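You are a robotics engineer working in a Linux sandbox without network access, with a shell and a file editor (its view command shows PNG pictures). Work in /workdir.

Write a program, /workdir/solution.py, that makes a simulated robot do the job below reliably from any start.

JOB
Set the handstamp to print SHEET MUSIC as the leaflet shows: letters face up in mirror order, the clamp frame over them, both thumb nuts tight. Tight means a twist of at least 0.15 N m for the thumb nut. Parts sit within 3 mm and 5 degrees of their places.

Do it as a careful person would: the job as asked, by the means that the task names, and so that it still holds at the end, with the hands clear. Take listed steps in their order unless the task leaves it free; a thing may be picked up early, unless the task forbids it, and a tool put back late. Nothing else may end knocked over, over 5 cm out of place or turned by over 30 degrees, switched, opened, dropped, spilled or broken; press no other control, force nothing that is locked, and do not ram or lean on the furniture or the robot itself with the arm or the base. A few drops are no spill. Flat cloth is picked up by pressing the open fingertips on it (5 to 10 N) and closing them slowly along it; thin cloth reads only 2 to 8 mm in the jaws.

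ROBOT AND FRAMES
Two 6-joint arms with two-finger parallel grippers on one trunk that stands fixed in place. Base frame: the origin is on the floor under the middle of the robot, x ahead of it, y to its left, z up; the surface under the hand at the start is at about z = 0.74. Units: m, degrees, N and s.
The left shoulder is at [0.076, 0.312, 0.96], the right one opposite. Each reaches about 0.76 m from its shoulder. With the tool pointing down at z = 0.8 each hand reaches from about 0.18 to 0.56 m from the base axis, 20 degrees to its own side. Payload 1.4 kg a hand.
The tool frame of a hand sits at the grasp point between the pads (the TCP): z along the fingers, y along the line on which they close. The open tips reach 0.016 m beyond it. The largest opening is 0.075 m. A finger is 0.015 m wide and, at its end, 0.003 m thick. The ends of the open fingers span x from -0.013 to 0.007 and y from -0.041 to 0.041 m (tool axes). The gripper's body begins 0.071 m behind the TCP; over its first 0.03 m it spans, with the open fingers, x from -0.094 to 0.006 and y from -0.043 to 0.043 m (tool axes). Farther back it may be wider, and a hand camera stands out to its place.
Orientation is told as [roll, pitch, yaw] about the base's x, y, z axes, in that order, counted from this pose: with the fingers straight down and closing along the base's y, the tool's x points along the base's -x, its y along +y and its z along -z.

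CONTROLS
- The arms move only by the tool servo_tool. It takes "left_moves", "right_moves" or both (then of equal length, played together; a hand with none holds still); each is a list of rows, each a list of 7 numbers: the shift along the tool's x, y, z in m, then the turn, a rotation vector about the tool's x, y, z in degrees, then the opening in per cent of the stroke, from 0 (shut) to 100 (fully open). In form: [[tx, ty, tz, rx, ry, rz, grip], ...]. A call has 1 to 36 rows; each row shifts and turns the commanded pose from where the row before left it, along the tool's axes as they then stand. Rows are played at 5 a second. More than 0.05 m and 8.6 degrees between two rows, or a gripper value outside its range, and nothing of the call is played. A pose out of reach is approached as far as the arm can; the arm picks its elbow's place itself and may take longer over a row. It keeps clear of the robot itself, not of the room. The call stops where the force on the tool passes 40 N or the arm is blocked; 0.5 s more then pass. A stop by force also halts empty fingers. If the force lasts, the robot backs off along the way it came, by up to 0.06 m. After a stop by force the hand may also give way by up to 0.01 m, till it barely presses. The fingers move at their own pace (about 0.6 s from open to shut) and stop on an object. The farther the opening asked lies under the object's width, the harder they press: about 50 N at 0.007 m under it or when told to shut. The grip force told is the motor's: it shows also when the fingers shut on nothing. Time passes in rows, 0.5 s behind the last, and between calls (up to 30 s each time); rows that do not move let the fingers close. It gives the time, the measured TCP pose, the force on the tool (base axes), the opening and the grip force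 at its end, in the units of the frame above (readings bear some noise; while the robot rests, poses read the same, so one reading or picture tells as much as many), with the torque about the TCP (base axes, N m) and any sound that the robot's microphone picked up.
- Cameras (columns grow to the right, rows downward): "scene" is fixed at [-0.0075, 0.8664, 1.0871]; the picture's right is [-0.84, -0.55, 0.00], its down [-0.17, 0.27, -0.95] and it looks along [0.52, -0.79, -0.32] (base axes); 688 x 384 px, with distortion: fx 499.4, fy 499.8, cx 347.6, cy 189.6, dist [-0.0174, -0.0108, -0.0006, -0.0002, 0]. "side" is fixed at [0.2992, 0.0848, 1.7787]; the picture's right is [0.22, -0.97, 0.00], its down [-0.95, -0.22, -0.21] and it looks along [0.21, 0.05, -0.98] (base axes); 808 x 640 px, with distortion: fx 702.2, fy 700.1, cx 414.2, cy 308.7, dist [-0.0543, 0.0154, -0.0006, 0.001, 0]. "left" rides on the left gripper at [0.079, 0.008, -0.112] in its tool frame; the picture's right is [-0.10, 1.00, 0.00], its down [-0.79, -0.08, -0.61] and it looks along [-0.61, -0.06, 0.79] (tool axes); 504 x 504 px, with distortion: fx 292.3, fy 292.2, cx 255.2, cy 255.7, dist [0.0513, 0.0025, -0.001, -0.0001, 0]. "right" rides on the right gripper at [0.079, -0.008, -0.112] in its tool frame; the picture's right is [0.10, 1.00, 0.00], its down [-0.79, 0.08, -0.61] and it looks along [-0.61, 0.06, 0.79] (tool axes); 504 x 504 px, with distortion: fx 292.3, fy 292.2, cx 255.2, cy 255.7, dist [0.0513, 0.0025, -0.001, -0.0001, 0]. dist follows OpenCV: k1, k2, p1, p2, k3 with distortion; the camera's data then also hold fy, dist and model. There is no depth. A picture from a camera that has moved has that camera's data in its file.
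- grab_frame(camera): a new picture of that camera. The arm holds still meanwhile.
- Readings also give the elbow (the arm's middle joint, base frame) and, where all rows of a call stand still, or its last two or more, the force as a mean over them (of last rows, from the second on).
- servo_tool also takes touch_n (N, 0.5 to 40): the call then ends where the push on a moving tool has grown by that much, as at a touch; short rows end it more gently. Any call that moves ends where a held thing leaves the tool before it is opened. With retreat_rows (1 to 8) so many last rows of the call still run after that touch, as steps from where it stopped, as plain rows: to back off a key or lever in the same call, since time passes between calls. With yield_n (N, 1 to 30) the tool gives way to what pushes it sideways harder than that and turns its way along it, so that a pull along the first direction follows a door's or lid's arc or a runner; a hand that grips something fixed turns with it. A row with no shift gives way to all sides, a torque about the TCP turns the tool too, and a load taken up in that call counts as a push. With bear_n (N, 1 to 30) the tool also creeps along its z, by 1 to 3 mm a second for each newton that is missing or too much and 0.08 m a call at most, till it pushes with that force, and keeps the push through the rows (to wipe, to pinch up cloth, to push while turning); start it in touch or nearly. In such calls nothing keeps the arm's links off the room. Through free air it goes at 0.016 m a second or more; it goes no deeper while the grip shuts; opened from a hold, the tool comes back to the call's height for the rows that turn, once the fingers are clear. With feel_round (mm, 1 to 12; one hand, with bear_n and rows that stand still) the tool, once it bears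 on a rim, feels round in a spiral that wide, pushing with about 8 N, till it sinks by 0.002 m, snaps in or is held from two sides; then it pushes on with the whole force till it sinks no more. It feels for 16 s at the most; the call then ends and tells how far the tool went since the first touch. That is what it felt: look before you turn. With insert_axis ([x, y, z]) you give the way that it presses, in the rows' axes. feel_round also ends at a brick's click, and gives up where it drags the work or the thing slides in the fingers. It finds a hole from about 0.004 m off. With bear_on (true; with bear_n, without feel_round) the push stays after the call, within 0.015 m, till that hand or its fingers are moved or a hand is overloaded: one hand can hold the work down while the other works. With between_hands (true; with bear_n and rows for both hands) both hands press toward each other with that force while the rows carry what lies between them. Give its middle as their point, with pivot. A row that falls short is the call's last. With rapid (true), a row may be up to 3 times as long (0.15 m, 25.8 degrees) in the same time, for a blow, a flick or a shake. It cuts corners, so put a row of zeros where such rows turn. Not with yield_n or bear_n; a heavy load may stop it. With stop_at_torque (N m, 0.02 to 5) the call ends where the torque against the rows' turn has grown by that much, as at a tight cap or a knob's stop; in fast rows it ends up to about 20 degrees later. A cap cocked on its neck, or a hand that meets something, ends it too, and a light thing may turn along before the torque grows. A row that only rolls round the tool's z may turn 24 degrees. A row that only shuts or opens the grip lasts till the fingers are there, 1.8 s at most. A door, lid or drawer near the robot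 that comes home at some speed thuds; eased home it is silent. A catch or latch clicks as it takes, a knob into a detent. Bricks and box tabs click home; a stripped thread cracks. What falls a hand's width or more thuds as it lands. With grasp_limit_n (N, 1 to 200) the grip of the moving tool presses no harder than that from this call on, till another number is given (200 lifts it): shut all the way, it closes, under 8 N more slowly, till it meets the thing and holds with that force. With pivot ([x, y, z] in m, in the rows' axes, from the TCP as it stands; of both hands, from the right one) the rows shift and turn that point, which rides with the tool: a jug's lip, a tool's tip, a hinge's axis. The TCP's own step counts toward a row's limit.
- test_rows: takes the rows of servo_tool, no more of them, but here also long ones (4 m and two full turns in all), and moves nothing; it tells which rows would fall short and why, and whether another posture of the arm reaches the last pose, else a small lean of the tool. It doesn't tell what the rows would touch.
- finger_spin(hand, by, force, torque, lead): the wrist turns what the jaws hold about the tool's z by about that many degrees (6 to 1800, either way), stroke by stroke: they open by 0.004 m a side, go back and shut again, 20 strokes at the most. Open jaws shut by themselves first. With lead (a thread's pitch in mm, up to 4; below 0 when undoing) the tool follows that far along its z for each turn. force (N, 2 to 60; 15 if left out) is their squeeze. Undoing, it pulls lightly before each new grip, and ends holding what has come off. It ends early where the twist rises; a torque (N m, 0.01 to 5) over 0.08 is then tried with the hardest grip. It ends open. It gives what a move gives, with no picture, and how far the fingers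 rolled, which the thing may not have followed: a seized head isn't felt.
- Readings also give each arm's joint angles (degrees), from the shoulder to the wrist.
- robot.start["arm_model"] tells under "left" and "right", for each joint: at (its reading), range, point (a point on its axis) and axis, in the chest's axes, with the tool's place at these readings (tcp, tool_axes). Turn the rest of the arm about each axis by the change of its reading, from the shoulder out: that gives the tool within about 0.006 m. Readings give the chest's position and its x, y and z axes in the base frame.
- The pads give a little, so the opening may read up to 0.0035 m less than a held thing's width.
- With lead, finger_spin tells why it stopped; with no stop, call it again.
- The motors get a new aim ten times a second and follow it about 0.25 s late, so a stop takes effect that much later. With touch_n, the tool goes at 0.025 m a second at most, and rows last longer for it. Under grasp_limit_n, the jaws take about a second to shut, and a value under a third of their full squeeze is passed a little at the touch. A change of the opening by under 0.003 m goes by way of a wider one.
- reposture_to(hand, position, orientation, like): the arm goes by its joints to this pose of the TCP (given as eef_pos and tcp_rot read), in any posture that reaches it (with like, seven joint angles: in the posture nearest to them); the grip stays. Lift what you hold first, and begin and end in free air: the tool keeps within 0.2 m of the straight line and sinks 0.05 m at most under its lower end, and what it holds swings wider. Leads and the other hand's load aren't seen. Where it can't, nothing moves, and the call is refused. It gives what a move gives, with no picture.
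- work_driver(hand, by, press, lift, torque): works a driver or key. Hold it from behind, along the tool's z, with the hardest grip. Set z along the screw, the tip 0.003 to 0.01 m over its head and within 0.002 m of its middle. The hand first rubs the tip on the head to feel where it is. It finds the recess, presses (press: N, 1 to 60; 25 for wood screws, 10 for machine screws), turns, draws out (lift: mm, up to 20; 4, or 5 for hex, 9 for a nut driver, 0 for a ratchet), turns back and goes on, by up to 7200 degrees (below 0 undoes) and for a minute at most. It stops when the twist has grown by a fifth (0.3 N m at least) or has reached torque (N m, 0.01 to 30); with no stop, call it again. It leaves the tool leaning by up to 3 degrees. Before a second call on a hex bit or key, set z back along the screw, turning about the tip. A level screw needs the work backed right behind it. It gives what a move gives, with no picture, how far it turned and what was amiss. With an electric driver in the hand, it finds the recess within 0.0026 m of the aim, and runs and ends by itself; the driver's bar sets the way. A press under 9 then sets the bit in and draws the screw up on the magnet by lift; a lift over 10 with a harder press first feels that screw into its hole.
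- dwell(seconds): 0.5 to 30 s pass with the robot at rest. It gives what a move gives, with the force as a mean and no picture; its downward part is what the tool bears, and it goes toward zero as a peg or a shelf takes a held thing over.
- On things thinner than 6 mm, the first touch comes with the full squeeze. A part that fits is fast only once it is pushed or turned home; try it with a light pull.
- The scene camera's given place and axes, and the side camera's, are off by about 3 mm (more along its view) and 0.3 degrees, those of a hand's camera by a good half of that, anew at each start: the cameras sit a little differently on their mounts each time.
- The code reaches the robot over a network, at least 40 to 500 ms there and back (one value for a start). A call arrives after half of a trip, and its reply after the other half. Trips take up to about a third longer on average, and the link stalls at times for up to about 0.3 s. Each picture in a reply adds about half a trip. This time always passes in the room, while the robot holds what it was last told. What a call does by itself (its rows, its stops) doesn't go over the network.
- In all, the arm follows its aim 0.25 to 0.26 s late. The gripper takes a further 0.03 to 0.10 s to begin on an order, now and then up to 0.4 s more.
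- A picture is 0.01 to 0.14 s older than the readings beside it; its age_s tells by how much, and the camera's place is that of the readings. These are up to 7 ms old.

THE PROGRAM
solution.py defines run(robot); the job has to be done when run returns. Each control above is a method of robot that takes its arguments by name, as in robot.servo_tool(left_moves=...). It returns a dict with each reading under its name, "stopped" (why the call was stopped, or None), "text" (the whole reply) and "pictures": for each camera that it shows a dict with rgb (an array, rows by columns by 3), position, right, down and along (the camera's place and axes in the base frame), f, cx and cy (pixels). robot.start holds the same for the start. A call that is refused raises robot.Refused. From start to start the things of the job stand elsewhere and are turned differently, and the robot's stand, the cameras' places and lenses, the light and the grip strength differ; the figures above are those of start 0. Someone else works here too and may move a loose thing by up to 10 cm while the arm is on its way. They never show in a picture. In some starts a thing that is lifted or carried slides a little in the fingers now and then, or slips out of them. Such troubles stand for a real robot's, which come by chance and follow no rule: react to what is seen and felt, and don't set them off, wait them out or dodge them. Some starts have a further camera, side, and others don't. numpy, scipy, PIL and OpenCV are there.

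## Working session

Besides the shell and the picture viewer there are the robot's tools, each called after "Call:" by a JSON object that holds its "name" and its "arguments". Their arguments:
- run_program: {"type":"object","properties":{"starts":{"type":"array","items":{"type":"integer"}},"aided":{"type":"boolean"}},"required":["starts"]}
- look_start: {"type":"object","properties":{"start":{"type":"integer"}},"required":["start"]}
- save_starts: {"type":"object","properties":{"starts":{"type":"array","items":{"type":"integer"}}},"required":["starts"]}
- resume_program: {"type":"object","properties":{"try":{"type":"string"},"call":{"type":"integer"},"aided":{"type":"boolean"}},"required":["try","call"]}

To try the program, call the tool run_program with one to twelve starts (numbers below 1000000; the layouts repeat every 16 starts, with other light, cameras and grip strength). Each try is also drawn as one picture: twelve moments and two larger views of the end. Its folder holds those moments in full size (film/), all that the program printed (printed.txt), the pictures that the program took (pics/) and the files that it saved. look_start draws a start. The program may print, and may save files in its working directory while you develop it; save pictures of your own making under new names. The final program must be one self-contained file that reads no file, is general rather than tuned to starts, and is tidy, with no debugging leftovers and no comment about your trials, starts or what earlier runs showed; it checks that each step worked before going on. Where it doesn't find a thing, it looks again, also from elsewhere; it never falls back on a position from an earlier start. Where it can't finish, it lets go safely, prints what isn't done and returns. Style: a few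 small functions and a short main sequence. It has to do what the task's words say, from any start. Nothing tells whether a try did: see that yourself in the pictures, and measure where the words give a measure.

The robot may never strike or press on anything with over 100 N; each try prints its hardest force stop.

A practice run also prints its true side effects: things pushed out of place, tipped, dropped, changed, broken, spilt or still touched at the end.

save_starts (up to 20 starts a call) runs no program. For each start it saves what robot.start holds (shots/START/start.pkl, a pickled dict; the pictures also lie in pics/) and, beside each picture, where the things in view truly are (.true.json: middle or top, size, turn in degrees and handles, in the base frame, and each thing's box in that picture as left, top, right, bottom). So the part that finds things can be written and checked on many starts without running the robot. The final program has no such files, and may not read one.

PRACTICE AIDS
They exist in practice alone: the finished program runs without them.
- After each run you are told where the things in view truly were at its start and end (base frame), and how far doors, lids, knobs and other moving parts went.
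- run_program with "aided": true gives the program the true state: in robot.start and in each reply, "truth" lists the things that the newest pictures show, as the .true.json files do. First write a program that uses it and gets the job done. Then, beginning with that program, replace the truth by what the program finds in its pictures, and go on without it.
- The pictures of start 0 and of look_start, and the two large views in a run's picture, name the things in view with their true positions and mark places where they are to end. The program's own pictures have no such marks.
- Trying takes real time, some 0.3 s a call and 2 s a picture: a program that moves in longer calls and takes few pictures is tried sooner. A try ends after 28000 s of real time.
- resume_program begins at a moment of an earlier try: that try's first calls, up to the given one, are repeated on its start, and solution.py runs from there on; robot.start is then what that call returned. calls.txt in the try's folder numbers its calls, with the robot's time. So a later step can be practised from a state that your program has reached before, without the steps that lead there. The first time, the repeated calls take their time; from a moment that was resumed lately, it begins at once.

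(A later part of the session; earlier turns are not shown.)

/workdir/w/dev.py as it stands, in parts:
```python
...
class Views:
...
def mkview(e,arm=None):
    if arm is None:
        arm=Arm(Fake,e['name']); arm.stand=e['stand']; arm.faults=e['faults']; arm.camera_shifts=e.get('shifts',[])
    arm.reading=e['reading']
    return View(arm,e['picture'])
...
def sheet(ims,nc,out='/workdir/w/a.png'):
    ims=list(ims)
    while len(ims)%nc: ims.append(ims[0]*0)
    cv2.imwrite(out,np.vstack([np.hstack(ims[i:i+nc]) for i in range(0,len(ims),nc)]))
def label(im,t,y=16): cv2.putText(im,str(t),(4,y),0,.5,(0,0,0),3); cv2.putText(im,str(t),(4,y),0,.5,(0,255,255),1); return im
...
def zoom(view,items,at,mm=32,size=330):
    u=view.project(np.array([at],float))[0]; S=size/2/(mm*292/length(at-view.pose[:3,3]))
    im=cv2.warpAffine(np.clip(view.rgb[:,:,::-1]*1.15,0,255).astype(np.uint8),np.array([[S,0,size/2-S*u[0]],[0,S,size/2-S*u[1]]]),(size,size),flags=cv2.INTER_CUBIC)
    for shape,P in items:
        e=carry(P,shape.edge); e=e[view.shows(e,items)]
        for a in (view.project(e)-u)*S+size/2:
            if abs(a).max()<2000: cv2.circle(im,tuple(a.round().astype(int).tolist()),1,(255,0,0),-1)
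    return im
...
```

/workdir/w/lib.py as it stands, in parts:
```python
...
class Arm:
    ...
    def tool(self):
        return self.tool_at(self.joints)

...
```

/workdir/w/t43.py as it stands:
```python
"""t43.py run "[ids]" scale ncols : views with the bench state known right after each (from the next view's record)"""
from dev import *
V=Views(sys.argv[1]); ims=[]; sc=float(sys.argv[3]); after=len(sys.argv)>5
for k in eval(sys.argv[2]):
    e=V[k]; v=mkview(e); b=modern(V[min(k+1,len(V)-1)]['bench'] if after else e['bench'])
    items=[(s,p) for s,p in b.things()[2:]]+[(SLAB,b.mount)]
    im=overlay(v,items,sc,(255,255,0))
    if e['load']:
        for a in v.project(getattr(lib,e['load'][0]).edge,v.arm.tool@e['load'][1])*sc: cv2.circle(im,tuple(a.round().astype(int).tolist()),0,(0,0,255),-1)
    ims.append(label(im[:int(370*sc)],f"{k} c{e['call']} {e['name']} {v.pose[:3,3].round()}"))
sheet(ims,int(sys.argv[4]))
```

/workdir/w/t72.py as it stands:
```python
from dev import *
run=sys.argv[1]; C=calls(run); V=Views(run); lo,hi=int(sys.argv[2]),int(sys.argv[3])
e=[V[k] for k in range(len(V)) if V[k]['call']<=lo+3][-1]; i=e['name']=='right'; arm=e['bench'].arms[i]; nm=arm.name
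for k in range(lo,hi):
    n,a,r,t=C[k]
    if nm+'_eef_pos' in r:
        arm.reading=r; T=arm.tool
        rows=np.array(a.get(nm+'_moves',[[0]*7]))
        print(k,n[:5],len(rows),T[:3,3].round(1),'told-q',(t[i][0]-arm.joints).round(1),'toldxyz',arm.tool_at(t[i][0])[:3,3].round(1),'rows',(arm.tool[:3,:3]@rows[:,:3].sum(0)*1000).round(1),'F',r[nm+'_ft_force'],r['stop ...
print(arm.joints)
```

```bash
cd /workdir; sed -n '/== step13/,$p' runs/048_start28/log.txt | grep -v " sink " | cut -c1-130 | head -150
```

```text
== step13 call 836 t 1705.7 cpu 161
fastening the right nut | n[ 183 -104]
c836 v131 2155s take right NUT None [ 183. -104.    3.] up1.00 sl50c sk0 
c847 v132 2176s   short [-0.3  0.9 -0.1] [-3.  -1.2 -8.4] dq [-0.   0.3  0.7 -0.2  0.1  0. ] F [-0.9 -1.  -2.8]
c850 v133 2179s   held [  -0.8    5.5   -0.5  183.5 -100.1   74.9] mount [ 1.   1.6 -4.4  0. ] - op 24.5
c850 v133 2179s start_nut sl56c sk-1 
c855 v134 2190s   held [ -0.   -0.3  -0.1  -1.4 -92.8  71. ] mount [ 1.2  2.7 -2.8  0.5] R op 24.5
c865 v135 2221s   held [ -0.3   0.4  -0.3   1.  -90.9  49.9] mount [ 1.4  3.3 -2.5  0. ] R op 24.5
c874 v136 2250s   held [  0.4  -0.2  -0.1   1.4 -91.7  49.7] mount [ 1.5  3.2 -2.  -0. ] R op 24.5
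c885 v137 2281s   held [  0.2  -0.4  -0.    0.6 -90.8  49.8] mount [ 1.6  3.2 -2.3  0. ] R op 24.5
c896 v138 2313s   held [  0.7  -1.8   0.    1.2 -90.7  50.2] mount [ 1.5  2.6 -2.4 -0.7] R op 24.5
c907 v139 2343s   held [  0.2  -0.2  -0.1   1.3 -89.5  50.3] mount [ 1.6  2.7 -2.3 -0.6] R op 24.5
c917 v140 2376s   held [  0.   -0.4  -0.    0.5 -91.3  50.2] mount [ 1.7  2.9 -2.5 -0.5] R op 24.5
c926 v141 2403s   held [  0.3  -0.1   0.1  -0.4 -92.1  50.1] mount [ 1.7  3.  -2.6 -0.7] R op 24.5
c936 v142 2432s   held [ -0.1  -0.4  -0.3   2.4 -91.9  50.2] mount [ 1.6  3.  -2.5 -0.7] R op 24.5
c948 v143 2464s   held [  0.3  -0.6   0.1   1.8 -90.5  50.3] mount [ 1.7  3.1 -2.6 -0.3] R op 24.5
c958 v144 2490s   held [ -0.5   1.9   0.1  -2.1 -93.3  44.2] mount [ 1.6  3.2 -2.2  0.3] R op 24.5
c967 v145 2511s   short [0.2 0.  0.1] [-0.2  0.7  7.3] dq [ 0.  -0.3 -1.   1.3 -0.2 -0.1] F [4.1 0.8 2.6]
c969 v145 2516s   short [ 0.6 -1.9 -0.3] [8.3 1.4 2.1] dq [-0.1 -0.3  0.1 -1.9  0.1  0.2] F [3.5 1.  3.1]
c971 v145 2521s   short [ 0.3 -1.3  0.4] [ 7.2  0.8 -1.3] dq [-0.1  0.7 -1.1 -0.8  0.2 -0.5] F [-3.5 -1.5  0.2]
c973 v145 2526s   short [-0.6  1.7  0.1] [-7.5 -2.3 -9.3] dq [ 0.   0.5  1.2  0.2 -0.1 -0. ] F [0.5 1.  0.7]
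c975 v145 2529s   short [-0.6  1.7 -0.1] [-7.  -1.9 -3.8] dq [ 0.1  0.4  0.2  1.2 -0.1  0.2] F [-2.2 -0.8 -0.6]
c983 v146 2540s fastening the right nut: it has come off its stud
c983 v146 2540s search [  5. -95.   0.] 
c986 v147 2546s take right NUT None [-72. -96.  12.] up0.79 sl17c sk-10 
c989 v148 2552s fastening the right nut: it lies otherwise than it did
c989 v148 2553s take right NUT None [-73. -99.   8.] up1.00 sl5b sk0 
c999 v150 2571s   held [ -7.   -3.5  -1.4 -77.1 -91.2  69.5] mount [ 1.5  2.4 -4.6  0.5] R op 24.5
c999 v150 2571s start_nut sl3c sk-1 
c1004 v151 2580s   held [ -0.3   0.    0.   -1.5 -92.9  69.8] mount [ 1.5  3.  -4.5 -0.2] R op 24.5
c1010 v152 2595s   held [ -0.3   0.2  -0.1  -0.2 -93.5  41.2] mount [ 1.6  2.6 -4.7  0. ] R op 24.5
c1024 v154 2634s turn 8 0.10 op 24.5 [  1.9 -89.9  48.4]
c1031 v155 2671s turn 8 0.06 op 24.6 [  2.  -90.4  48. ]
c1038 v156 2700s turn 8 0.03 op 24.5 [  2.4 -91.1  46.3]
c1045 v157 2732s turn 8 0.03 op 24.7 [  1.6 -90.7  48.6]
c1052 v158 2788s turn 8 0.05 op 23.6 [  2.  -91.5  48.1]
c1059 v159 2824s turn 8 0.02 op 24.0 [  2.  -91.3  51.9]
c1066 v160 2859s turn 8 inf op 27.3 [   4.2 -100.8   44.6]
c1076 v161 2882s fastening the right nut: it has come off its stud
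c1076 v161 2882s search [  4. -97.   0.] 
c1134 v179 3001s take right NUT None [  5. -94.  36.] up0.71 sl12b sk11 
c1137 v180 3011s   weak mount 0.39 [ 0.1 -0.   1.   3.3 -4.8  0.7]
c1137 v180 3011s fastening the right nut: it lies otherwise than it did
c1137 v180 3012s take right NUT None [  5. -97.  34.] up1.00 sl0b sk-0 
c1146 v181 3033s   short [-0.3  0.5 -0.2] [-0.1 -0.  -5. ] dq [ 0.   1.  -0.7  0.3  0.1  0.2] F [-1.3 -0.4 -1.3]
c1149 v182 3038s   held [  1.5   1.2  -0.1   2.5 -91.4  73.6] mount [ 0.5  1.3 -5.5  0.2] R op 24.9
c1149 v182 3038s start_nut sl1c sk1 
c1154 v183 3047s   held [  0.5  -0.1   0.2   1.8 -94.1  69.3] mount [ 0.8 -0.3 -3.7 -0.3] R op 24.9
c1164 v184 3070s   held [ -0.3   0.1  -0.   -1.  -93.   44.4] mount [ 0.7  0.  -4.  -0.6] R op 24.9
c1179 v186 3111s turn 8 0.11 op 24.7 [ -0.7 -92.6  46.4]
c1186 v187 3163s turn 8 0.06 op 23.9 [ -0.2 -91.5  49.1]
c1193 v188 3206s turn 8 0.01 op 25.0 [ -0.6 -92.2  48.9]
c1200 v189 3246s turn 8 0.02 op 24.3 [ -0.9 -92.3  49. ]
c1207 v190 3273s turn 8 0.04 op 24.3 [ -1.6 -92.2  48.9]
c1214 v191 3302s turn 8 0.04 op 24.7 [ -1.  -92.4  51. ]
c1221 v192 3333s turn 8 0.04 op 24.1 [ -0.8 -91.5  50.8]
c1228 v193 3361s turn 8 0.07 op 24.7 [ -1.  -91.2  50.8]
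c1235 v194 3391s turn 8 0.04 op 24.0 [ -1.  -91.4  50.2]
c1242 v195 3427s turn 8 0.01 op 24.1 [ -0.9 -90.1  50.6]
c1249 v196 3469s turn 8 0.05 op 24.8 [ -1.3 -91.2  48.6]
c1256 v197 3512s turn 8 0.03 op 24.0 [ -0.9 -91.8  51.6]
c1263 v198 3553s turn 8 0.04 op 24.7 [ -2.  -92.1  51.2]
c1270 v199 3580s turn 8 0.04 op 23.8 [ -1.8 -92.2  49.3]
c1277 v200 3611s turn 8 -0.02 op 24.8 [ -0.8 -92.2  50.5]
c1284 v201 3642s turn 8 0.04 op 23.9 [ -1.8 -91.3  47.7]
c1291 v202 3674s turn 8 0.02 op 24.8 [ -0.6 -91.7  51.3]
c1298 v203 3702s turn 8 0.02 op 23.9 [ -1.7 -91.2  50.8]
c1305 v204 3729s turn 8 0.06 op 24.6 [ -1.  -91.1  51.3]
c1312 v205 3755s turn 8 0.06 op 24.1 [ -1.8 -90.5  48.9]
c1319 v206 3781s turn 8 0.01 op 24.7 [ -1.2 -91.4  50.1]
c1326 v207 3806s turn 8 -0.04 op 24.7 [ -0.5 -91.7  50.7]
c1333 v208 3833s turn 8 -0.02 op 23.7 [ -0.9 -91.6  52. ]
c1340 v209 3869s turn 8 0.08 op 24.9 [ -1.9 -91.3  48.7]
c1347 v210 3897s turn 8 0.04 op 23.9 [ -1.5 -91.4  51. ]
c1354 v211 3928s turn 8 0.03 op 24.8 [ -1.5 -91.1  48.9]
c1361 v212 3969s turn 8 0.05 op 24.3 [ -2.4 -91.4  49.1]
c1366 v212 3980s fastening the right nut: it does not get tight
c1380 v214 4029s turn 8 0.08 op 23.9 [ -0.4 -92.3  51.4]
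c1387 v215 4060s turn 8 0.07 op 24.8 [ -0.2 -92.9  51.8]
c1394 v216 4099s turn 8 0.06 op 23.8 [ -0.8 -93.3  52.1]
c1401 v217 4143s turn 8 0.09 op 24.8 [ -1.3 -93.5  50.7]
c1408 v218 4178s turn 8 0.05 op 24.4 [ -1.1 -92.9  50.7]
c1415 v219 4226s turn 8 0.05 op 24.9 [ -1.  -93.   47.6]
c1422 v220 4256s turn 8 0.05 op 24.7 [ -1.4 -92.6  49.2]
c1429 v221 4287s turn 8 0.10 op 24.0 [ -1.2 -94.8  52.7]
c1438 v222 4303s fastening the right nut: it has come off its stud
c1438 v222 4303s search [ -1. -94.   0.] 
c1500 v241 4429s take right NUT None [  1. -95.  36.] up0.71 sl26c sk-5 
c1503 v242 4437s fastening the right nut: it lies otherwise than it did
c1503 v242 4438s take right NUT None [  0. -97.  35.] up1.00 sl5b sk0 
c1506 v243 4448s   weak mount 0.39 [-0.1 -0.  -0.5  0.3 -5.5  0.2]
c1512 v244 4462s   held [  1.7   1.3   0.6   0.2 -92.9  71.9] mount [-0.4  0.4 -5.1 -0.4] R op 24.5
c1512 v244 4462s start_nut sl3b sk1 
c1517 v245 4470s   held [ -0.2   0.3  -0.4   0.4 -93.4  71.6] mount [-0.5  0.7 -4.3 -0.7] R op 24.5
c1523 v246 4482s   weak mount 0.37 [ 0.1 -0.  -0.4 -0.2 -4.1 -0.5]
c1523 v246 4482s   held [ -0.4  -0.2  -0.1  -0.7 -94.   45.9] mount [-0.4 -0.2 -4.2 -0.5] R op 24.5
c1540 v248 4507s fastening the right nut: it has come off its stud
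c1540 v248 4507s search [ -1. -95.   0.] 
c1556 v253 4543s take right NUT None [ -30. -153.   12.] up0.75 sl30b sk3 
c1562 v255 4561s   weak mount 0.38 [-0.1 -0.5 -0.1  0.7 -3.6 -1.8]
c1565 v256 4569s fastening the right nut: it does not lie where it did
c1565 v256 4569s take right NUT None [ -29. -150.   11.] up0.82 sl30b sk2 
c1575 v259 4596s fastening the right nut: it does not lie where it did
c1575 v259 4596s search [ -29. -150.    0.] 
c1629 v276 4708s take right NUT None [ -32. -151.   12.] up0.70 sl18c sk-5 
c1640 v279 4734s fastening the right nut: it does not lie where it did
c1640 v279 4734s search [ -32. -151.    0.] 
c1646 v281 4749s take right NUT None [ -29. -151.   11.] up0.71 sl21c sk-3 
c1656 v284 4769s fastening the right nut: it does not lie where it did
c1656 v284 4769s search [ -29. -151.    0.] 
c1662 v286 4782s take right NUT None [ -28. -152.   12.] up0.74 sl19c sk-3 
c1671 v289 4801s fastening the right nut: it does not lie where it did
c1671 v289 4801s Stopped: fastening the right nut does not succeed. Not done: fastening the right nut.
== end call 1673 t 3573.0 cpu 433
```

```bash
cd /workdir/w; export OMP_NUM_THREADS=1; python3 - <<'E'
from dev import *
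ims=[]
for run,ks,at in [('048_start30',[124,130,131,132],(-208,-143,2)),('048_start30',[134,135],(-131,-201,2)),('048_start30',[133],None),('048_start30',[125],None),('048_start28',[145,146],(2,-95,45)),('048_start28',[147,148],(-73,-98,8)),('048_start28',[150,152],None),('048_start28',[153,160,179,180],(2,-95,40)),('048_start28',[254,255],(-30,-151,10))]:
    V=Views(run)
    for k in ks:
        e=V[k]; v=mkview(e)
        p=np.array(at,float) if at else (v.arm.tool@e['load'][1])[:3,3]
        ims.append(label(zoom(v,[],p,30,250),f"{run[9:]} v{k} c{e['call']}"))
sheet(ims,5)
E
```

```text
Traceback (most recent call last):
  File "<stdin>", line 7, in <module>
TypeError: 'NoneType' object is not subscriptable
```

View /workdir/w/a.png

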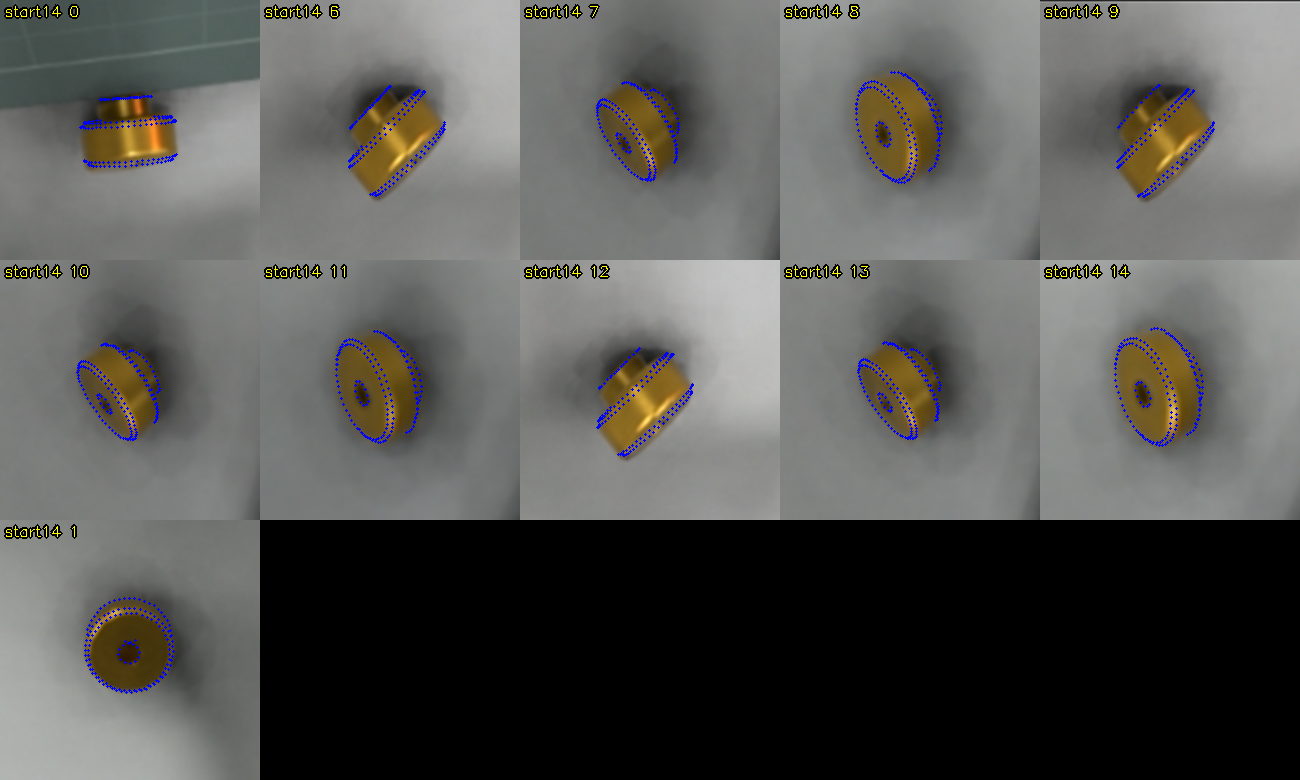

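```bash
cd /workdir/w; export OMP_NUM_THREADS=1; python3 - <<'E'
from dev import *
ims=[]
for run,ks,at in [('048_start30',[123,129,130,131],(-208,-143,2)),('048_start30',[133,134],(-131,-201,2)),('048_start30',[132,124],None),('048_start28',[143],None),('048_start28',[144,145],(2,-95,45)),('048_start28',[146,147,148],(-73,-98,8)),('048_start28',[149,151],None),('048_start28',[152,159,178,179],(2,-95,40)),('048_start28',[253,254,255],(-30,-151,10))]:
    V=Views(run)
    for k in ks:
        e=V[k]; v=mkview(e)
        p=np.array(at,float) if at else (v.arm.tool@e['load'][1])[:3,3]
        ims.append(label(zoom(v,[],p,30,240),f"{run[9:]} v{k} c{e['call']}"))
sheet(ims,6)
E
```

```text
(no output)
```

View /workdir/w/a.png

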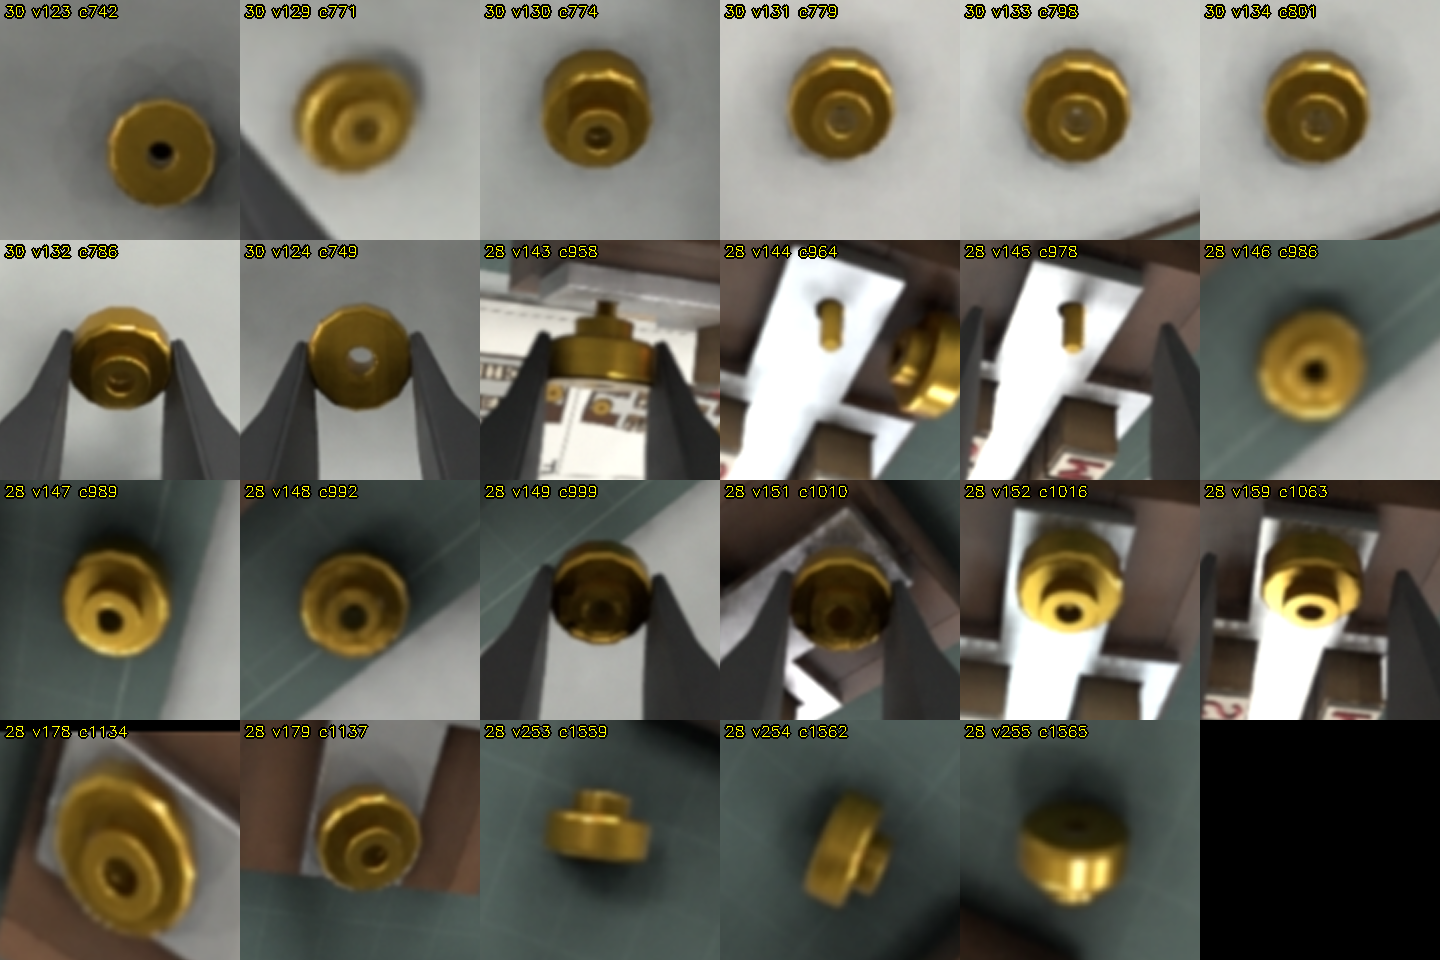

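```bash
cd /workdir; grep -v "slide\| sink " runs/048_start26/log.txt | grep -n "" | sed -n '50,140p' | cut -c1-165
```

```text
50:c282 v56 650s   dip [-2.4 -6.6  1.7]
51:c287 v57 663s   weak mount 0.35 [  -0.8   -1.8  -33.8 -116.6  -30.8   -2.7]
52:c287 v57 663s   held [ 6.3  8.9  0.5 24.   6.6 88.5] mount [ -33.8 -116.7  -30.8   -2.8] R op 16.9
53:c297 v57 697s   dip [-3.3 -3.1 -1.1]
54:== step3 call 303 t 638.9 cpu 61
55:setting the letter E | f[102   0] M[-180  160] n[ -79 -262] T[-76 338] I[-63 271] n[ -7 382] U[  66 -328] C[ -12 -406]
56:c303 v58 706s search [-103. -117.    0.] 
57:c308 v59 716s   weak mount 0.37 [  -0.1   -0.5  -33.5 -118.2  -30.8   -5.8]
58:c323 v64 754s take left BLOCK E [-171.  -10.   10.] up0.98 sl14c sk3 
59:c333 v66 774s   weak mount 0.35 [   1.4   -1.3  -34.3 -118.   -33.9   -3.8]
60:c333 v66 774s   held [  4.    1.3  93.3 -51.4 -11.5  86.6] mount [ -34.3 -118.   -33.8   -4.1] R op 16.9
61:c333 v66 774s seat_block [20. 22. 32.] side-1 zx-0.01 sl16c sk-1 
62:c336 v67 782s   held [ 4.7 -6.7 -0.5 16.3 26.3 87.9] mount [ -33.6 -117.5  -33.6   -4.4] R op 16.9
63:c345 v67 806s   dip [-0.2  0.2  1.8]
64:== step4 call 351 t 741.3 cpu 79
65:setting the letter T | f[102   0] M[-180  160] n[ -79 -262] T[-76 338] I[-63 271] n[ -7 382] U[  66 -328] C[ -12 -406] S[-177 -135]
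66:c351 v68 820s take left BLOCK T [-76. 338.  18.] up1.00 sl20c sk0 
67:c361 v70 838s   held [  -0.7    2.5  170.9 -169.7  334.4   87. ] mount [ -33.9 -118.8  -33.9   -7.1] - op 17.2
68:c361 v70 839s seat_block [20. 43. 32.] side-1 zx0.01 sl22c sk1 
69:c364 v71 854s   weak mount 0.36 [   1.    -0.9  -34.2 -119.1  -34.9   -4.3]
70:c364 v71 854s   held [ 4.6 -6.9  0.7 14.4 50.7 87.1] mount [ -34.1 -119.   -34.8   -4.5] R op 17.2
71:c373 v71 897s   dip [0.6 1.5 1.6]
72:== step5 call 379 t 798.8 cpu 82
73:setting the letter M | f[102   0] M[-180  160] n[ -79 -262] I[-63 271] n[ -7 382] U[  66 -328] C[ -12 -406] S[-177 -135]
74:c379 v72 911s take left BLOCK M [-180.  160.   11.] up1.00 sl0b sk-0 
75:c389 v74 932s   held [  -1.1    0.7   51.9 -161.   127.1   88.8] mount [ -34.  -118.6  -35.7   -8.1] - op 17.0
76:c389 v74 932s seat_block [-20. -43.  32.] side1 zx0.02 sl2c sk-1 
77:c392 v75 939s   held [  4.9   8.1  -0.3 -13.6 -41.1  92.3] mount [ -33.7 -121.1  -33.5   -5.1] R op 17.0
78:c405 v75 984s   dip [ 14.5 -14.3  10.3]
79:c410 v76 997s   held [  5.4   7.7  -2.2 -17.9 -35.8  90. ] mount [ -31.7 -120.6  -37.    -4.8] R op 17.0
80:c423 v76 1038s   dip [ 11.5 -14.4   7.7]
81:c428 v77 1050s   held [  5.3   7.8  -2.  -18.4 -35.6  89.6] mount [ -31.2 -120.1  -38.    -5. ] R op 17.0
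82:c441 v77 1090s   dip [ 14.1 -16.2   9.4]
83:c443 v77 1095s setting the letter M: it did not go into its pocket
84:c443 v77 1096s set_down [-170. -240.   11.] up1.00 sl2c sk-1 
85:c453 v78 1118s   weak mount 0.23 [  -0.1   -0.   -31.9 -123.1  -34.9   -4.9]
86:c453 v78 1119s take right BLOCK M [-169. -241.   10.] up1.00 sl0c sk0 
87:c465 v80 1142s   held [   1.1   -0.4  156.2   70.7 -200.3   87.9] mount [ -32.3 -121.2  -36.3   -6. ] - op 17.1
88:c465 v80 1142s seat_block [-20. -43.  32.] side-1 zx-0.02 sl1c sk0 
89:c468 v81 1155s   weak mount 0.25 [   0.5   -0.7  -31.5 -119.5  -36.8   -6.2]
90:c468 v81 1155s   held [  6.1  -7.2  -0.1 -19.  -46.5  90.6] mount [ -32.3 -120.2  -36.4   -7. ] - op 17.1
91:c481 v81 1192s   dip [-14.6  -0.3  10.5]
92:c489 v83 1209s   weak mount 0.27 [   0.5   -0.9  -31.4 -118.3  -38.    -7.5]
93:c489 v83 1209s   held [  6.2  -7.5   0.4 -18.9 -43.6  91.9] mount [ -31.4 -119.6  -37.7   -7. ] - op 17.0
94:c502 v83 1245s   dip [-1.4 -4.4 -0.1]
95:c508 v84 1253s   weak mount 0.29 [  -0.6   -0.9  -30.7 -118.8  -39.4   -4.2]
96:c508 v84 1253s   unread M
97:== step6 call 513 t 1102.5 cpu 99
98:setting the letter U | f[102   0] n[ -79 -262] I[-63 271] n[ -7 382] U[  66 -328] C[ -12 -406] S[-177 -135]
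99:c513 v85 1265s take right BLOCK U [  66. -328.   17.] up1.00 sl15c sk-0 
100:c524 v87 1284s   held [  -2.     1.5    6.3  308.  -149.6   80.8] mount [ -31.4 -121.9  -37.6   -2.1] - op 17.2
101:c524 v87 1284s seat_block [-20. -22.  32.] side1 zx0.03 sl16c sk-1 
102:c527 v88 1292s   held [  4.7   7.7  -0.5 -15.4 -16.7  88.4] mount [ -30.6 -122.2  -38.8   -5.3] R op 17.2
103:c540 v88 1333s   dip [-2.9 -4.4 -2.4]
104:c547 v89 1345s   unread U
105:== step7 call 552 t 1191.0 cpu 106
106:setting the letter S | f[102   0] n[ -79 -262] I[-63 271] n[ -7 382] C[ -12 -406] S[-177 -135]
107:c552 v90 1360s fetch BLOCK S [-177. -135.   10.] up1.00 
108:c552 v90 1366s take left BLOCK S [-177. -135.   10.] up1.00 sl21c sk18 
109:c555 v91 1379s   weak mount 0.39 [   0.9   -0.   -30.  -123.4  -44.9   -7.1]
110:c558 v92 1392s setting the letter S: it does not lie where it did
111:c558 v92 1396s take right BLOCK S [-182. -144.    8.] up1.00 sl53c sk-5 
112:c570 v94 1426s   held [  -9.9   -8.2    0.7   -5.3 -117.    87.1] mount [ -30.  -126.7  -46.9   -5.8] R op 16.9
113:c570 v94 1426s setting the letter S: there is no place to put it
114:c570 v94 1426s set_down [ -50. -160.   19.] up0.99 sl55c sk2 
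115:c579 v95 1443s take left BLOCK S [ -47. -159.   17.] up1.00 sl10c sk-0 
116:c584 v96 1458s   weak mount 0.38 [   0.1   -0.1  -29.4 -125.1  -47.8   -6.1]
117:c590 v96 1468s   short [0.3 0.5 0.1] [-0.9  1.3 -4.9] dq [-0.1  0.4  0.4 -0.2 -0.1 -0. ] F [ 0.2  0.  -1.4]
118:c593 v97 1474s   weak mount 0.39 [  -0.2    0.3  -29.8 -124.2  -45.3   -7.1]
119:c593 v97 1474s   held [  0.9  -0.1  46.8 125.6 -61.9  94.4] mount [ -29.8 -124.3  -45.3   -7.1] - op 17.0
120:c593 v97 1474s seat_block [-20.   0.  32.] side1 zx0.00 sl11c sk-0 
121:c596 v98 1487s   weak mount 0.37 [   0.5   -0.1  -29.5 -125.5  -43.8   -7. ]
122:c596 v98 1487s   held [ 10.7  -8.8 178.8 -14.3   3.1  90.9] mount [ -29.5 -125.4  -43.9   -7. ] R op 17.0
123:c605 v98 1536s   dip [ 2.5 -0.3  0.4]
124:== step8 call 611 t 1325.9 cpu 127
125:setting the letter I | f[102   0] n[ -79 -262] I[-63 271] n[ -7 382] C[ -12 -406]
126:c611 v99 1548s take left BLOCK I [-63. 271.  18.] up1.00 sl0b sk-0 
127:c621 v101 1577s   held [  -1.4    0.4   63.2 -102.9  301.8   85.1] mount [ -29.7 -121.7  -44.8   -7.4] - op 17.4
128:c621 v101 1577s seat_block [-20.  22.  32.] side1 zx0.02 sl1c sk-1 
129:c624 v102 1587s   weak mount 0.40 [   0.4   -1.3  -29.5 -125.   -45.5   -4.6]
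130:c624 v102 1587s   held [  5.    8.2  -0.  -14.1  26.3  92.1] mount [ -29.5 -124.9  -45.5   -4.7] R op 17.4
131:c637 v102 1641s   dip [ 1.9 -1.3 -1.3]
132:== step9 call 643 t 1389.8 cpu 132
133:setting the letter C | f[102   0] n[ -79 -262] n[ -7 382] C[ -12 -406]
134:c643 v103 1653s take right BLOCK C [ -12. -406.   11.] up1.00 sl0c sk-0 
135:c659 v105 1678s   held [  -0.6   -0.3   80.4  271.5 -254.6   88.1] mount [ -29.4 -122.3  -48.5   -5.3] - op 16.9
136:c659 v105 1678s set_down [-170. -240.   11.] up1.00 sl0c sk0 
137:c668 v106 1692s   weak mount 0.40 [   0.6   -0.7  -29.  -123.7  -46.9   -7. ]
138:c668 v106 1693s take left BLOCK C [-169. -241.   10.] up1.00 sl0c sk-0 
139:c683 v108 1722s   held [   0.5    0.2  148.1   54.7 -190.3   90.5] mount [ -28.8 -125.   -46.1   -7.9] - op 17.0
140:c683 v108 1722s seat_block [-20.  43.  32.] side1 zx0.00 sl1c sk-0 
```

```bash
cd /workdir; grep -n "" runs/048_start26/log.txt | sed -n '44,85p' | cut -c1-165; cd w; export OMP_NUM_THREADS=1; python3 t43.py 048_start26 "[51,52,53,54,55,56,57,58]" 0.75 4
```

```text
44:c231 v49 518s     slide [-28.6  -1.3  -5.3]
45:c232 v49 521s   dip [-10.7   6.3 -15.6]
46:c237 v50 532s   weak mount 0.07 [-0.   0.   0.2 -0.4  3.6 -0.7]
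47:c240 v51 539s   weak mount 0.07 [-0.  -0.   0.  -0.6  2.4 -0.7]
48:c243 v52 548s   held [   8.5    6.4 -179.2   18.7  -16.9   88.9] mount [ -33.6 -116.   -27.4   -2.5] R op 16.9
49:c245 v52 553s     slide [2.3 1.6 8.1]
50:c246 v52 556s     slide [-4.6 -1.   6.4]
51:c247 v52 558s     slide [-5.7  1.6  5.7]
52:c248 v52 561s   dip [ 0.6  2.1 -2.2]
53:== step2 call 254 t 534.5 cpu 56
54:setting the letter E | f[102   0] M[-180  160] n[ -79 -262] T[-76 338] I[-63 271] n[ -7 382] U[  66 -328] C[ -12 -406] E[ -75 -352]
55:c254 v53 573s take right BLOCK E [ -75. -352.   18.] up1.00 sl15c sk0 
56:c266 v55 591s   held [  -1.2    1.3 -136.   212.  -248.6   85.6] mount [ -33.6 -115.8  -27.8   -6.7] - op 16.9
57:c266 v55 591s seat_block [20.  0. 32.] side1 zx-0.01 sl16c sk0 
58:c269 v56 601s   held [ 5.7  7.9 -0.4 29.1  3.1 89.2] mount [ -33.4 -118.4  -25.2   -4. ] R op 16.9
59:c271 v56 606s     slide [-1.   3.1 13.2]
60:c272 v56 609s     slide [-0.  -2.4 12.2]
61:c273 v56 612s     slide [ 4.3 -4.4 12.9]
62:c274 v56 616s     slide [ 0.  -5.2  9.6]
63:c275 v56 619s     slide [ 3.9 -6.4  8.6]
64:c276 v56 623s     slide [ 0.7 -6.3  6.2]
65:c277 v56 626s     slide [ 3.7 -6.6  6.3]
66:c278 v56 630s     slide [ -3.  -10.2   6. ]
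67:c279 v56 634s     slide [  2.4 -11.3   8. ]
68:c280 v56 637s     slide [ -2.  -10.6   4.6]
69:c281 v56 644s     slide [  2.2 -11.4   4.5]
70:c282 v56 650s   dip [-2.4 -6.6  1.7]
71:c287 v57 663s   weak mount 0.35 [  -0.8   -1.8  -33.8 -116.6  -30.8   -2.7]
72:c287 v57 663s   held [ 6.3  8.9  0.5 24.   6.6 88.5] mount [ -33.8 -116.7  -30.8   -2.8] R op 16.9
73:c290 v57 671s     slide [ 0.   2.7 10.3]
74:c291 v57 674s     slide [-1.4 -7.5  9.2]
75:c292 v57 677s     slide [ 0.8 -7.5  8.7]
76:c293 v57 683s     slide [-1.3 -7.4  8.1]
77:c294 v57 687s     slide [ 0.9 -7.7  8.6]
78:c295 v57 690s     slide [-2.  -8.1  4.8]
79:c296 v57 693s     slide [ 1.4 -8.   5.4]
80:c297 v57 697s   dip [-3.3 -3.1 -1.1]
81:== step3 call 303 t 638.9 cpu 61
82:setting the letter E | f[102   0] M[-180  160] n[ -79 -262] T[-76 338] I[-63 271] n[ -7 382] U[  66 -328] C[ -12 -406]
83:c303 v58 706s search [-103. -117.    0.] 
84:c308 v59 716s   weak mount 0.37 [  -0.1   -0.5  -33.5 -118.2  -30.8   -5.8]
85:c323 v64 754s take left BLOCK E [-171.  -10.   10.] up0.98 sl14c sk3 
```

View /workdir/w/a.png

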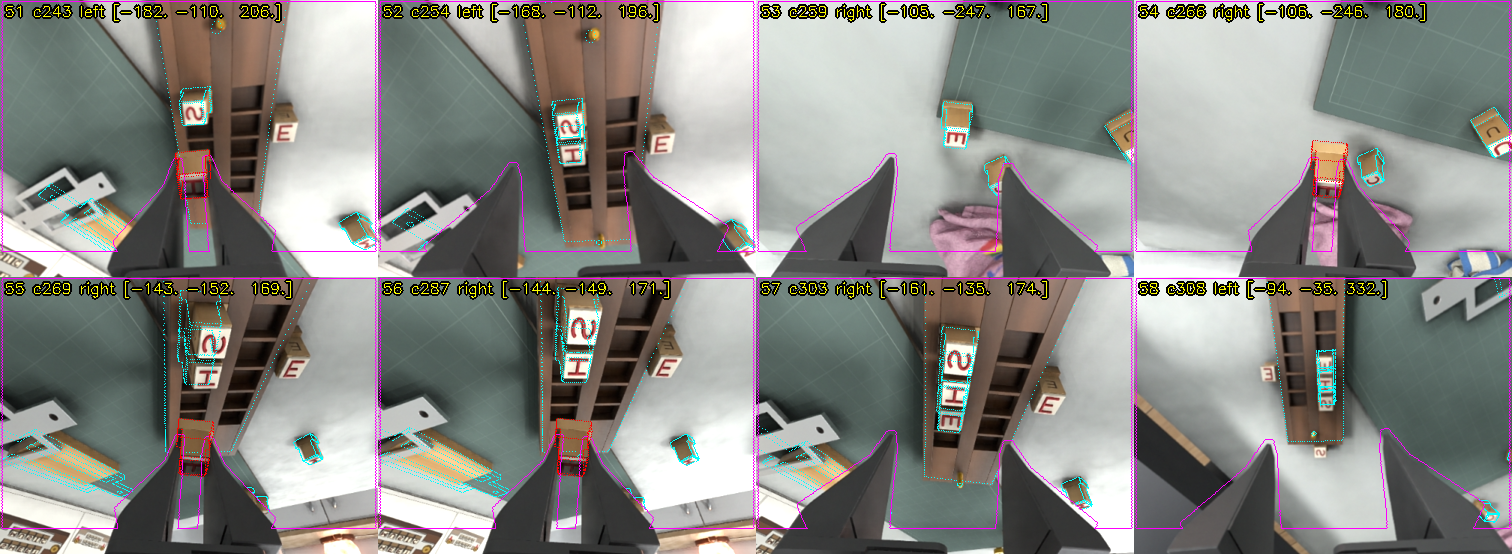

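```bash
cd /workdir; grep -n "" runs/048_start26/log.txt | sed -n '14,46p' | cut -c1-165; cd w; export OMP_NUM_THREADS=1; python3 t43.py 048_start26 "[43,44,45,46,47,48,49,50]" 0.75 4; python3 t72.py 048_start26 219 234 | cut -c1-190
```

```text
14:c141 v38 311s   dip [-1.8 -0.1 -0.4]
15:== step1 call 148 t 314.0 cpu 18
16:setting the letter H | f[102   0] M[-180  160] E[-134  -24] S[-103 -117] n[ -79 -262] T[-76 338] I[-63 271] n[ -7 382] b[201 206] U[  66 -328] C[ -12 -406] E[ -75
17:c148 v39 329s fetch BLOCK None [201. 206.   2.] up-0.12 
18:c148 v39 330s take left BLOCK None [201. 206.   2.] up-0.12 sl38c sk0 
19:c161 v40 351s   short [-0.7  6.9 -0. ] [-27.2  -2.5 -44.1] dq [-0.   1.9  3.4  1.7 -0.  -0.1] F [ 4.2 -0.2 -1.5]
20:c163 v40 354s   short [-0.6  6.8  0.2] [-28.5  -2.7 -39.8] dq [ 0.  -1.3  8.9 -0.7  0.2  0.2] F [ 2.8 -0.8  0.1]
21:c166 v40 360s   short [-0.6  5.7 -0.1] [-25.5  -2.3 -34.2] dq [-0.  -2.8 11.  -2.5 -0.1 -0.1] F [-8.4 -1.1 -0.8]
22:c169 v40 365s   short [-0.5  5.   0.1] [-21.3  -1.6 -27.1] dq [-0.  0.  4.  1.  0.  0.] F [-4.3 -0.5  1.8]
23:c172 v40 370s   short [-0.9  8.8 -0.1] [-33.9  -4.2 -58.7] dq [ 0.1  2.5  4.9  1.5  0.  -0. ] F [ 4.4  0.2 -1. ]
24:c174 v40 373s   short [-0.7  6.3  0.1] [-26.3  -1.5 -37.8] dq [-0.1 -0.7  7.4 -0.3 -0.   0.1] F [ 0.6 -0.4 -0.6]
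25:c174 v40 373s set_down [-190. -160.    5.] up-0.25 sl29c sk1 
26:c179 v40 385s   short [-0.4 -0.8 -0. ] [ 4.1 -4.2  4.2] dq [ 0.1 -0.1 -0.9  0.2  0.3  0. ] F [-0.5 -0.8  0.4]
27:c190 v42 406s   weak mount 0.29 [-0.4 -0.1  0.1 -1.8 -1.9  0.2]
28:c190 v42 415s take right BLOCK None [-185. -165.    2.] up-0.12 sl37c sk-0 
29:c193 v43 425s   weak mount 0.15 [ 0.1  0.2 -0.1  1.5  0.4 -1.4]
30:c193 v43 425s setting the letter H: it lies otherwise than it did
31:c193 v43 435s take right BLOCK H [-184. -163.    4.] up-0.13 sl43c sk-0 
32:c196 v44 444s   weak mount 0.14 [-0.3  0.3 -0.3 -0.8  0.1  0.9]
33:c203 v45 455s   weak mount 0.15 [-0.3  0.3 -0.2 -2.3  1.6  1.4]
34:c203 v45 455s   held [  81.    68.8  -72.3 -184.7 -164.4   75.4] mount [0.1 0.4 0.2 0. ] - op 17.1
35:c203 v45 455s set_down [-233. -155.   14.] up0.96 sl38b sk1 
36:c212 v46 475s   weak mount 0.20 [-0.  -0.   0.1 -0.8  0.2 -0.5]
37:c212 v46 476s take left BLOCK H [-228. -159.   11.] up1.00 sl5b sk0 
38:c224 v48 498s   held [   2.5    1.2  120.7 -225.9 -157.3   77.9] mount [ 0.  -0.3  0.1 -0.6] - op 16.9
39:c224 v48 498s seat_block [ 20. -22.  32.] side-1 zx0.02 sl3b sk-1 
40:c227 v49 506s   weak mount 0.06 [-0.1 -0.1  0.5  0.9 -0.  -0.3]
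41:c227 v49 506s   held [-10.8 -10.4 179.   14.7 -21.6  84.8] mount [0.1 0.4 0.2 0. ] - op 16.9
42:c229 v49 513s     slide [-3.1  5.1  2. ]
43:c230 v49 515s     slide [ -9.6 -15.2   3.7]
44:c231 v49 518s     slide [-28.6  -1.3  -5.3]
45:c232 v49 521s   dip [-10.7   6.3 -15.6]
46:c237 v50 532s   weak mount 0.07 [-0.   0.   0.2 -0.4  3.6 -0.7]
219 servo 6 [-229.6 -158.5   26. ] told-q [ 0.   0.3 -0.   0.1  0.1 -0.2] toldxyz [-230.2 -157.3   24. ] rows [ -0.4   1.  -13.3] F [0.4, 0.1, 0.4] 
220 servo 4 [-228.9 -158.1   22.6] told-q [-0.2 -0.  -0.1 -0.4 -0.1 -0. ] toldxyz [-226.7 -159.2   22.9] rows [ 3.6 -1.9 -1.1] F [-1.4, 1.9, 0.9] 
221 servo 1 [-227.8 -159.2   22.2] told-q [-0.2 -0.  -0.2  0.1 -0.1 -0. ] toldxyz [-226.7 -159.2   22.9] rows [0. 0. 0.] F [0.4, -0.7, 0.3] 
222 servo 9 [-228.7 -158.3   91.2] told-q [-0.2 -0.7 -0.4  0.4 -0.1  0.1] toldxyz [-226.4 -159.7   97.1] rows [-0.1  4.1 74. ] F [-0.3, -0.3, -1.0] 
223 dwell 1 [-228.6 -158.4   91.2] told-q [-0.2 -0.6 -0.5  0.5 -0.1  0.1] toldxyz [-226.4 -159.7   97.1] rows [0. 0. 0.] F [0.6, -0.3, -1.4] 
225 servo 12 [ 12.7 -25.3  98. ] told-q [-0.4  0.1  0.2 -0.3  0.2  0.1] toldxyz [ 14.4 -21.2  96.3] rows [127.4 241.9  22.1] F [-1.4, 0.4, 0.7] 
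226 dwell 1 [ 12.7 -25.3  98.2] told-q [-0.4  0.1  0.2 -0.4  0.2  0.1] toldxyz [ 14.4 -21.2  96.3] rows [0. 0. 0.] F [-2.7, -0.1, 0.7] 
228 servo 7 [ 21.6 -21.8  69.7] told-q [ 0.   0.6  0.3 -0.   0.1  0.1] toldxyz [ 19.  -20.5  63.7] rows [  8.2   0.6 -32.2] F [1.0, -0.6, 1.2] 
229 servo 8 [ 15.1 -20.1  47.4] told-q [0.2 0.2 0.1 0.3 0.3 0.2] toldxyz [ 12.1 -20.3  44.6] rows [ -6.8  -0.6 -20.7] F [1.1, -1.0, -0.1] 
230 servo 7 [  8.7 -39.6  49.3] told-q [ 0.2 -0.4  0.6 -0.5 -0.3  0.3] toldxyz [  7.5 -42.1  50.1] rows [ -4.3 -21.2   6.8] F [-2.3, 1.4, -0.8] 
231 servo 8 [ -9.3 -26.3  40.3] told-q [-0.  -0.1  0.7  0.   0.4 -0.1] toldxyz [-12.7 -23.7  37.7] rows [-21.   17.7 -11.1] F [0.6, -0.3, 0.4] 
232 servo 8 [  9.7 -17.7  30.3] told-q [-0.2  0.5  0.1 -0.3  0.4  0.1] toldxyz [  9.7 -14.8  25.5] rows [ 21.8   7.9 -12.7] F [-4.2, 0.3, 1.3] 
233 servo 7 [ 20.8 -21.5  41.6] told-q [-0.  -1.2  1.  -0.8 -0.3  0.2] toldxyz [ 22.  -22.6  47.5] rows [11.2 -6.2 22.1] F [-0.9, 0.1, 0.2] 
[ 15.4   55.18  68.51  58.32  88.91 103.27]
```

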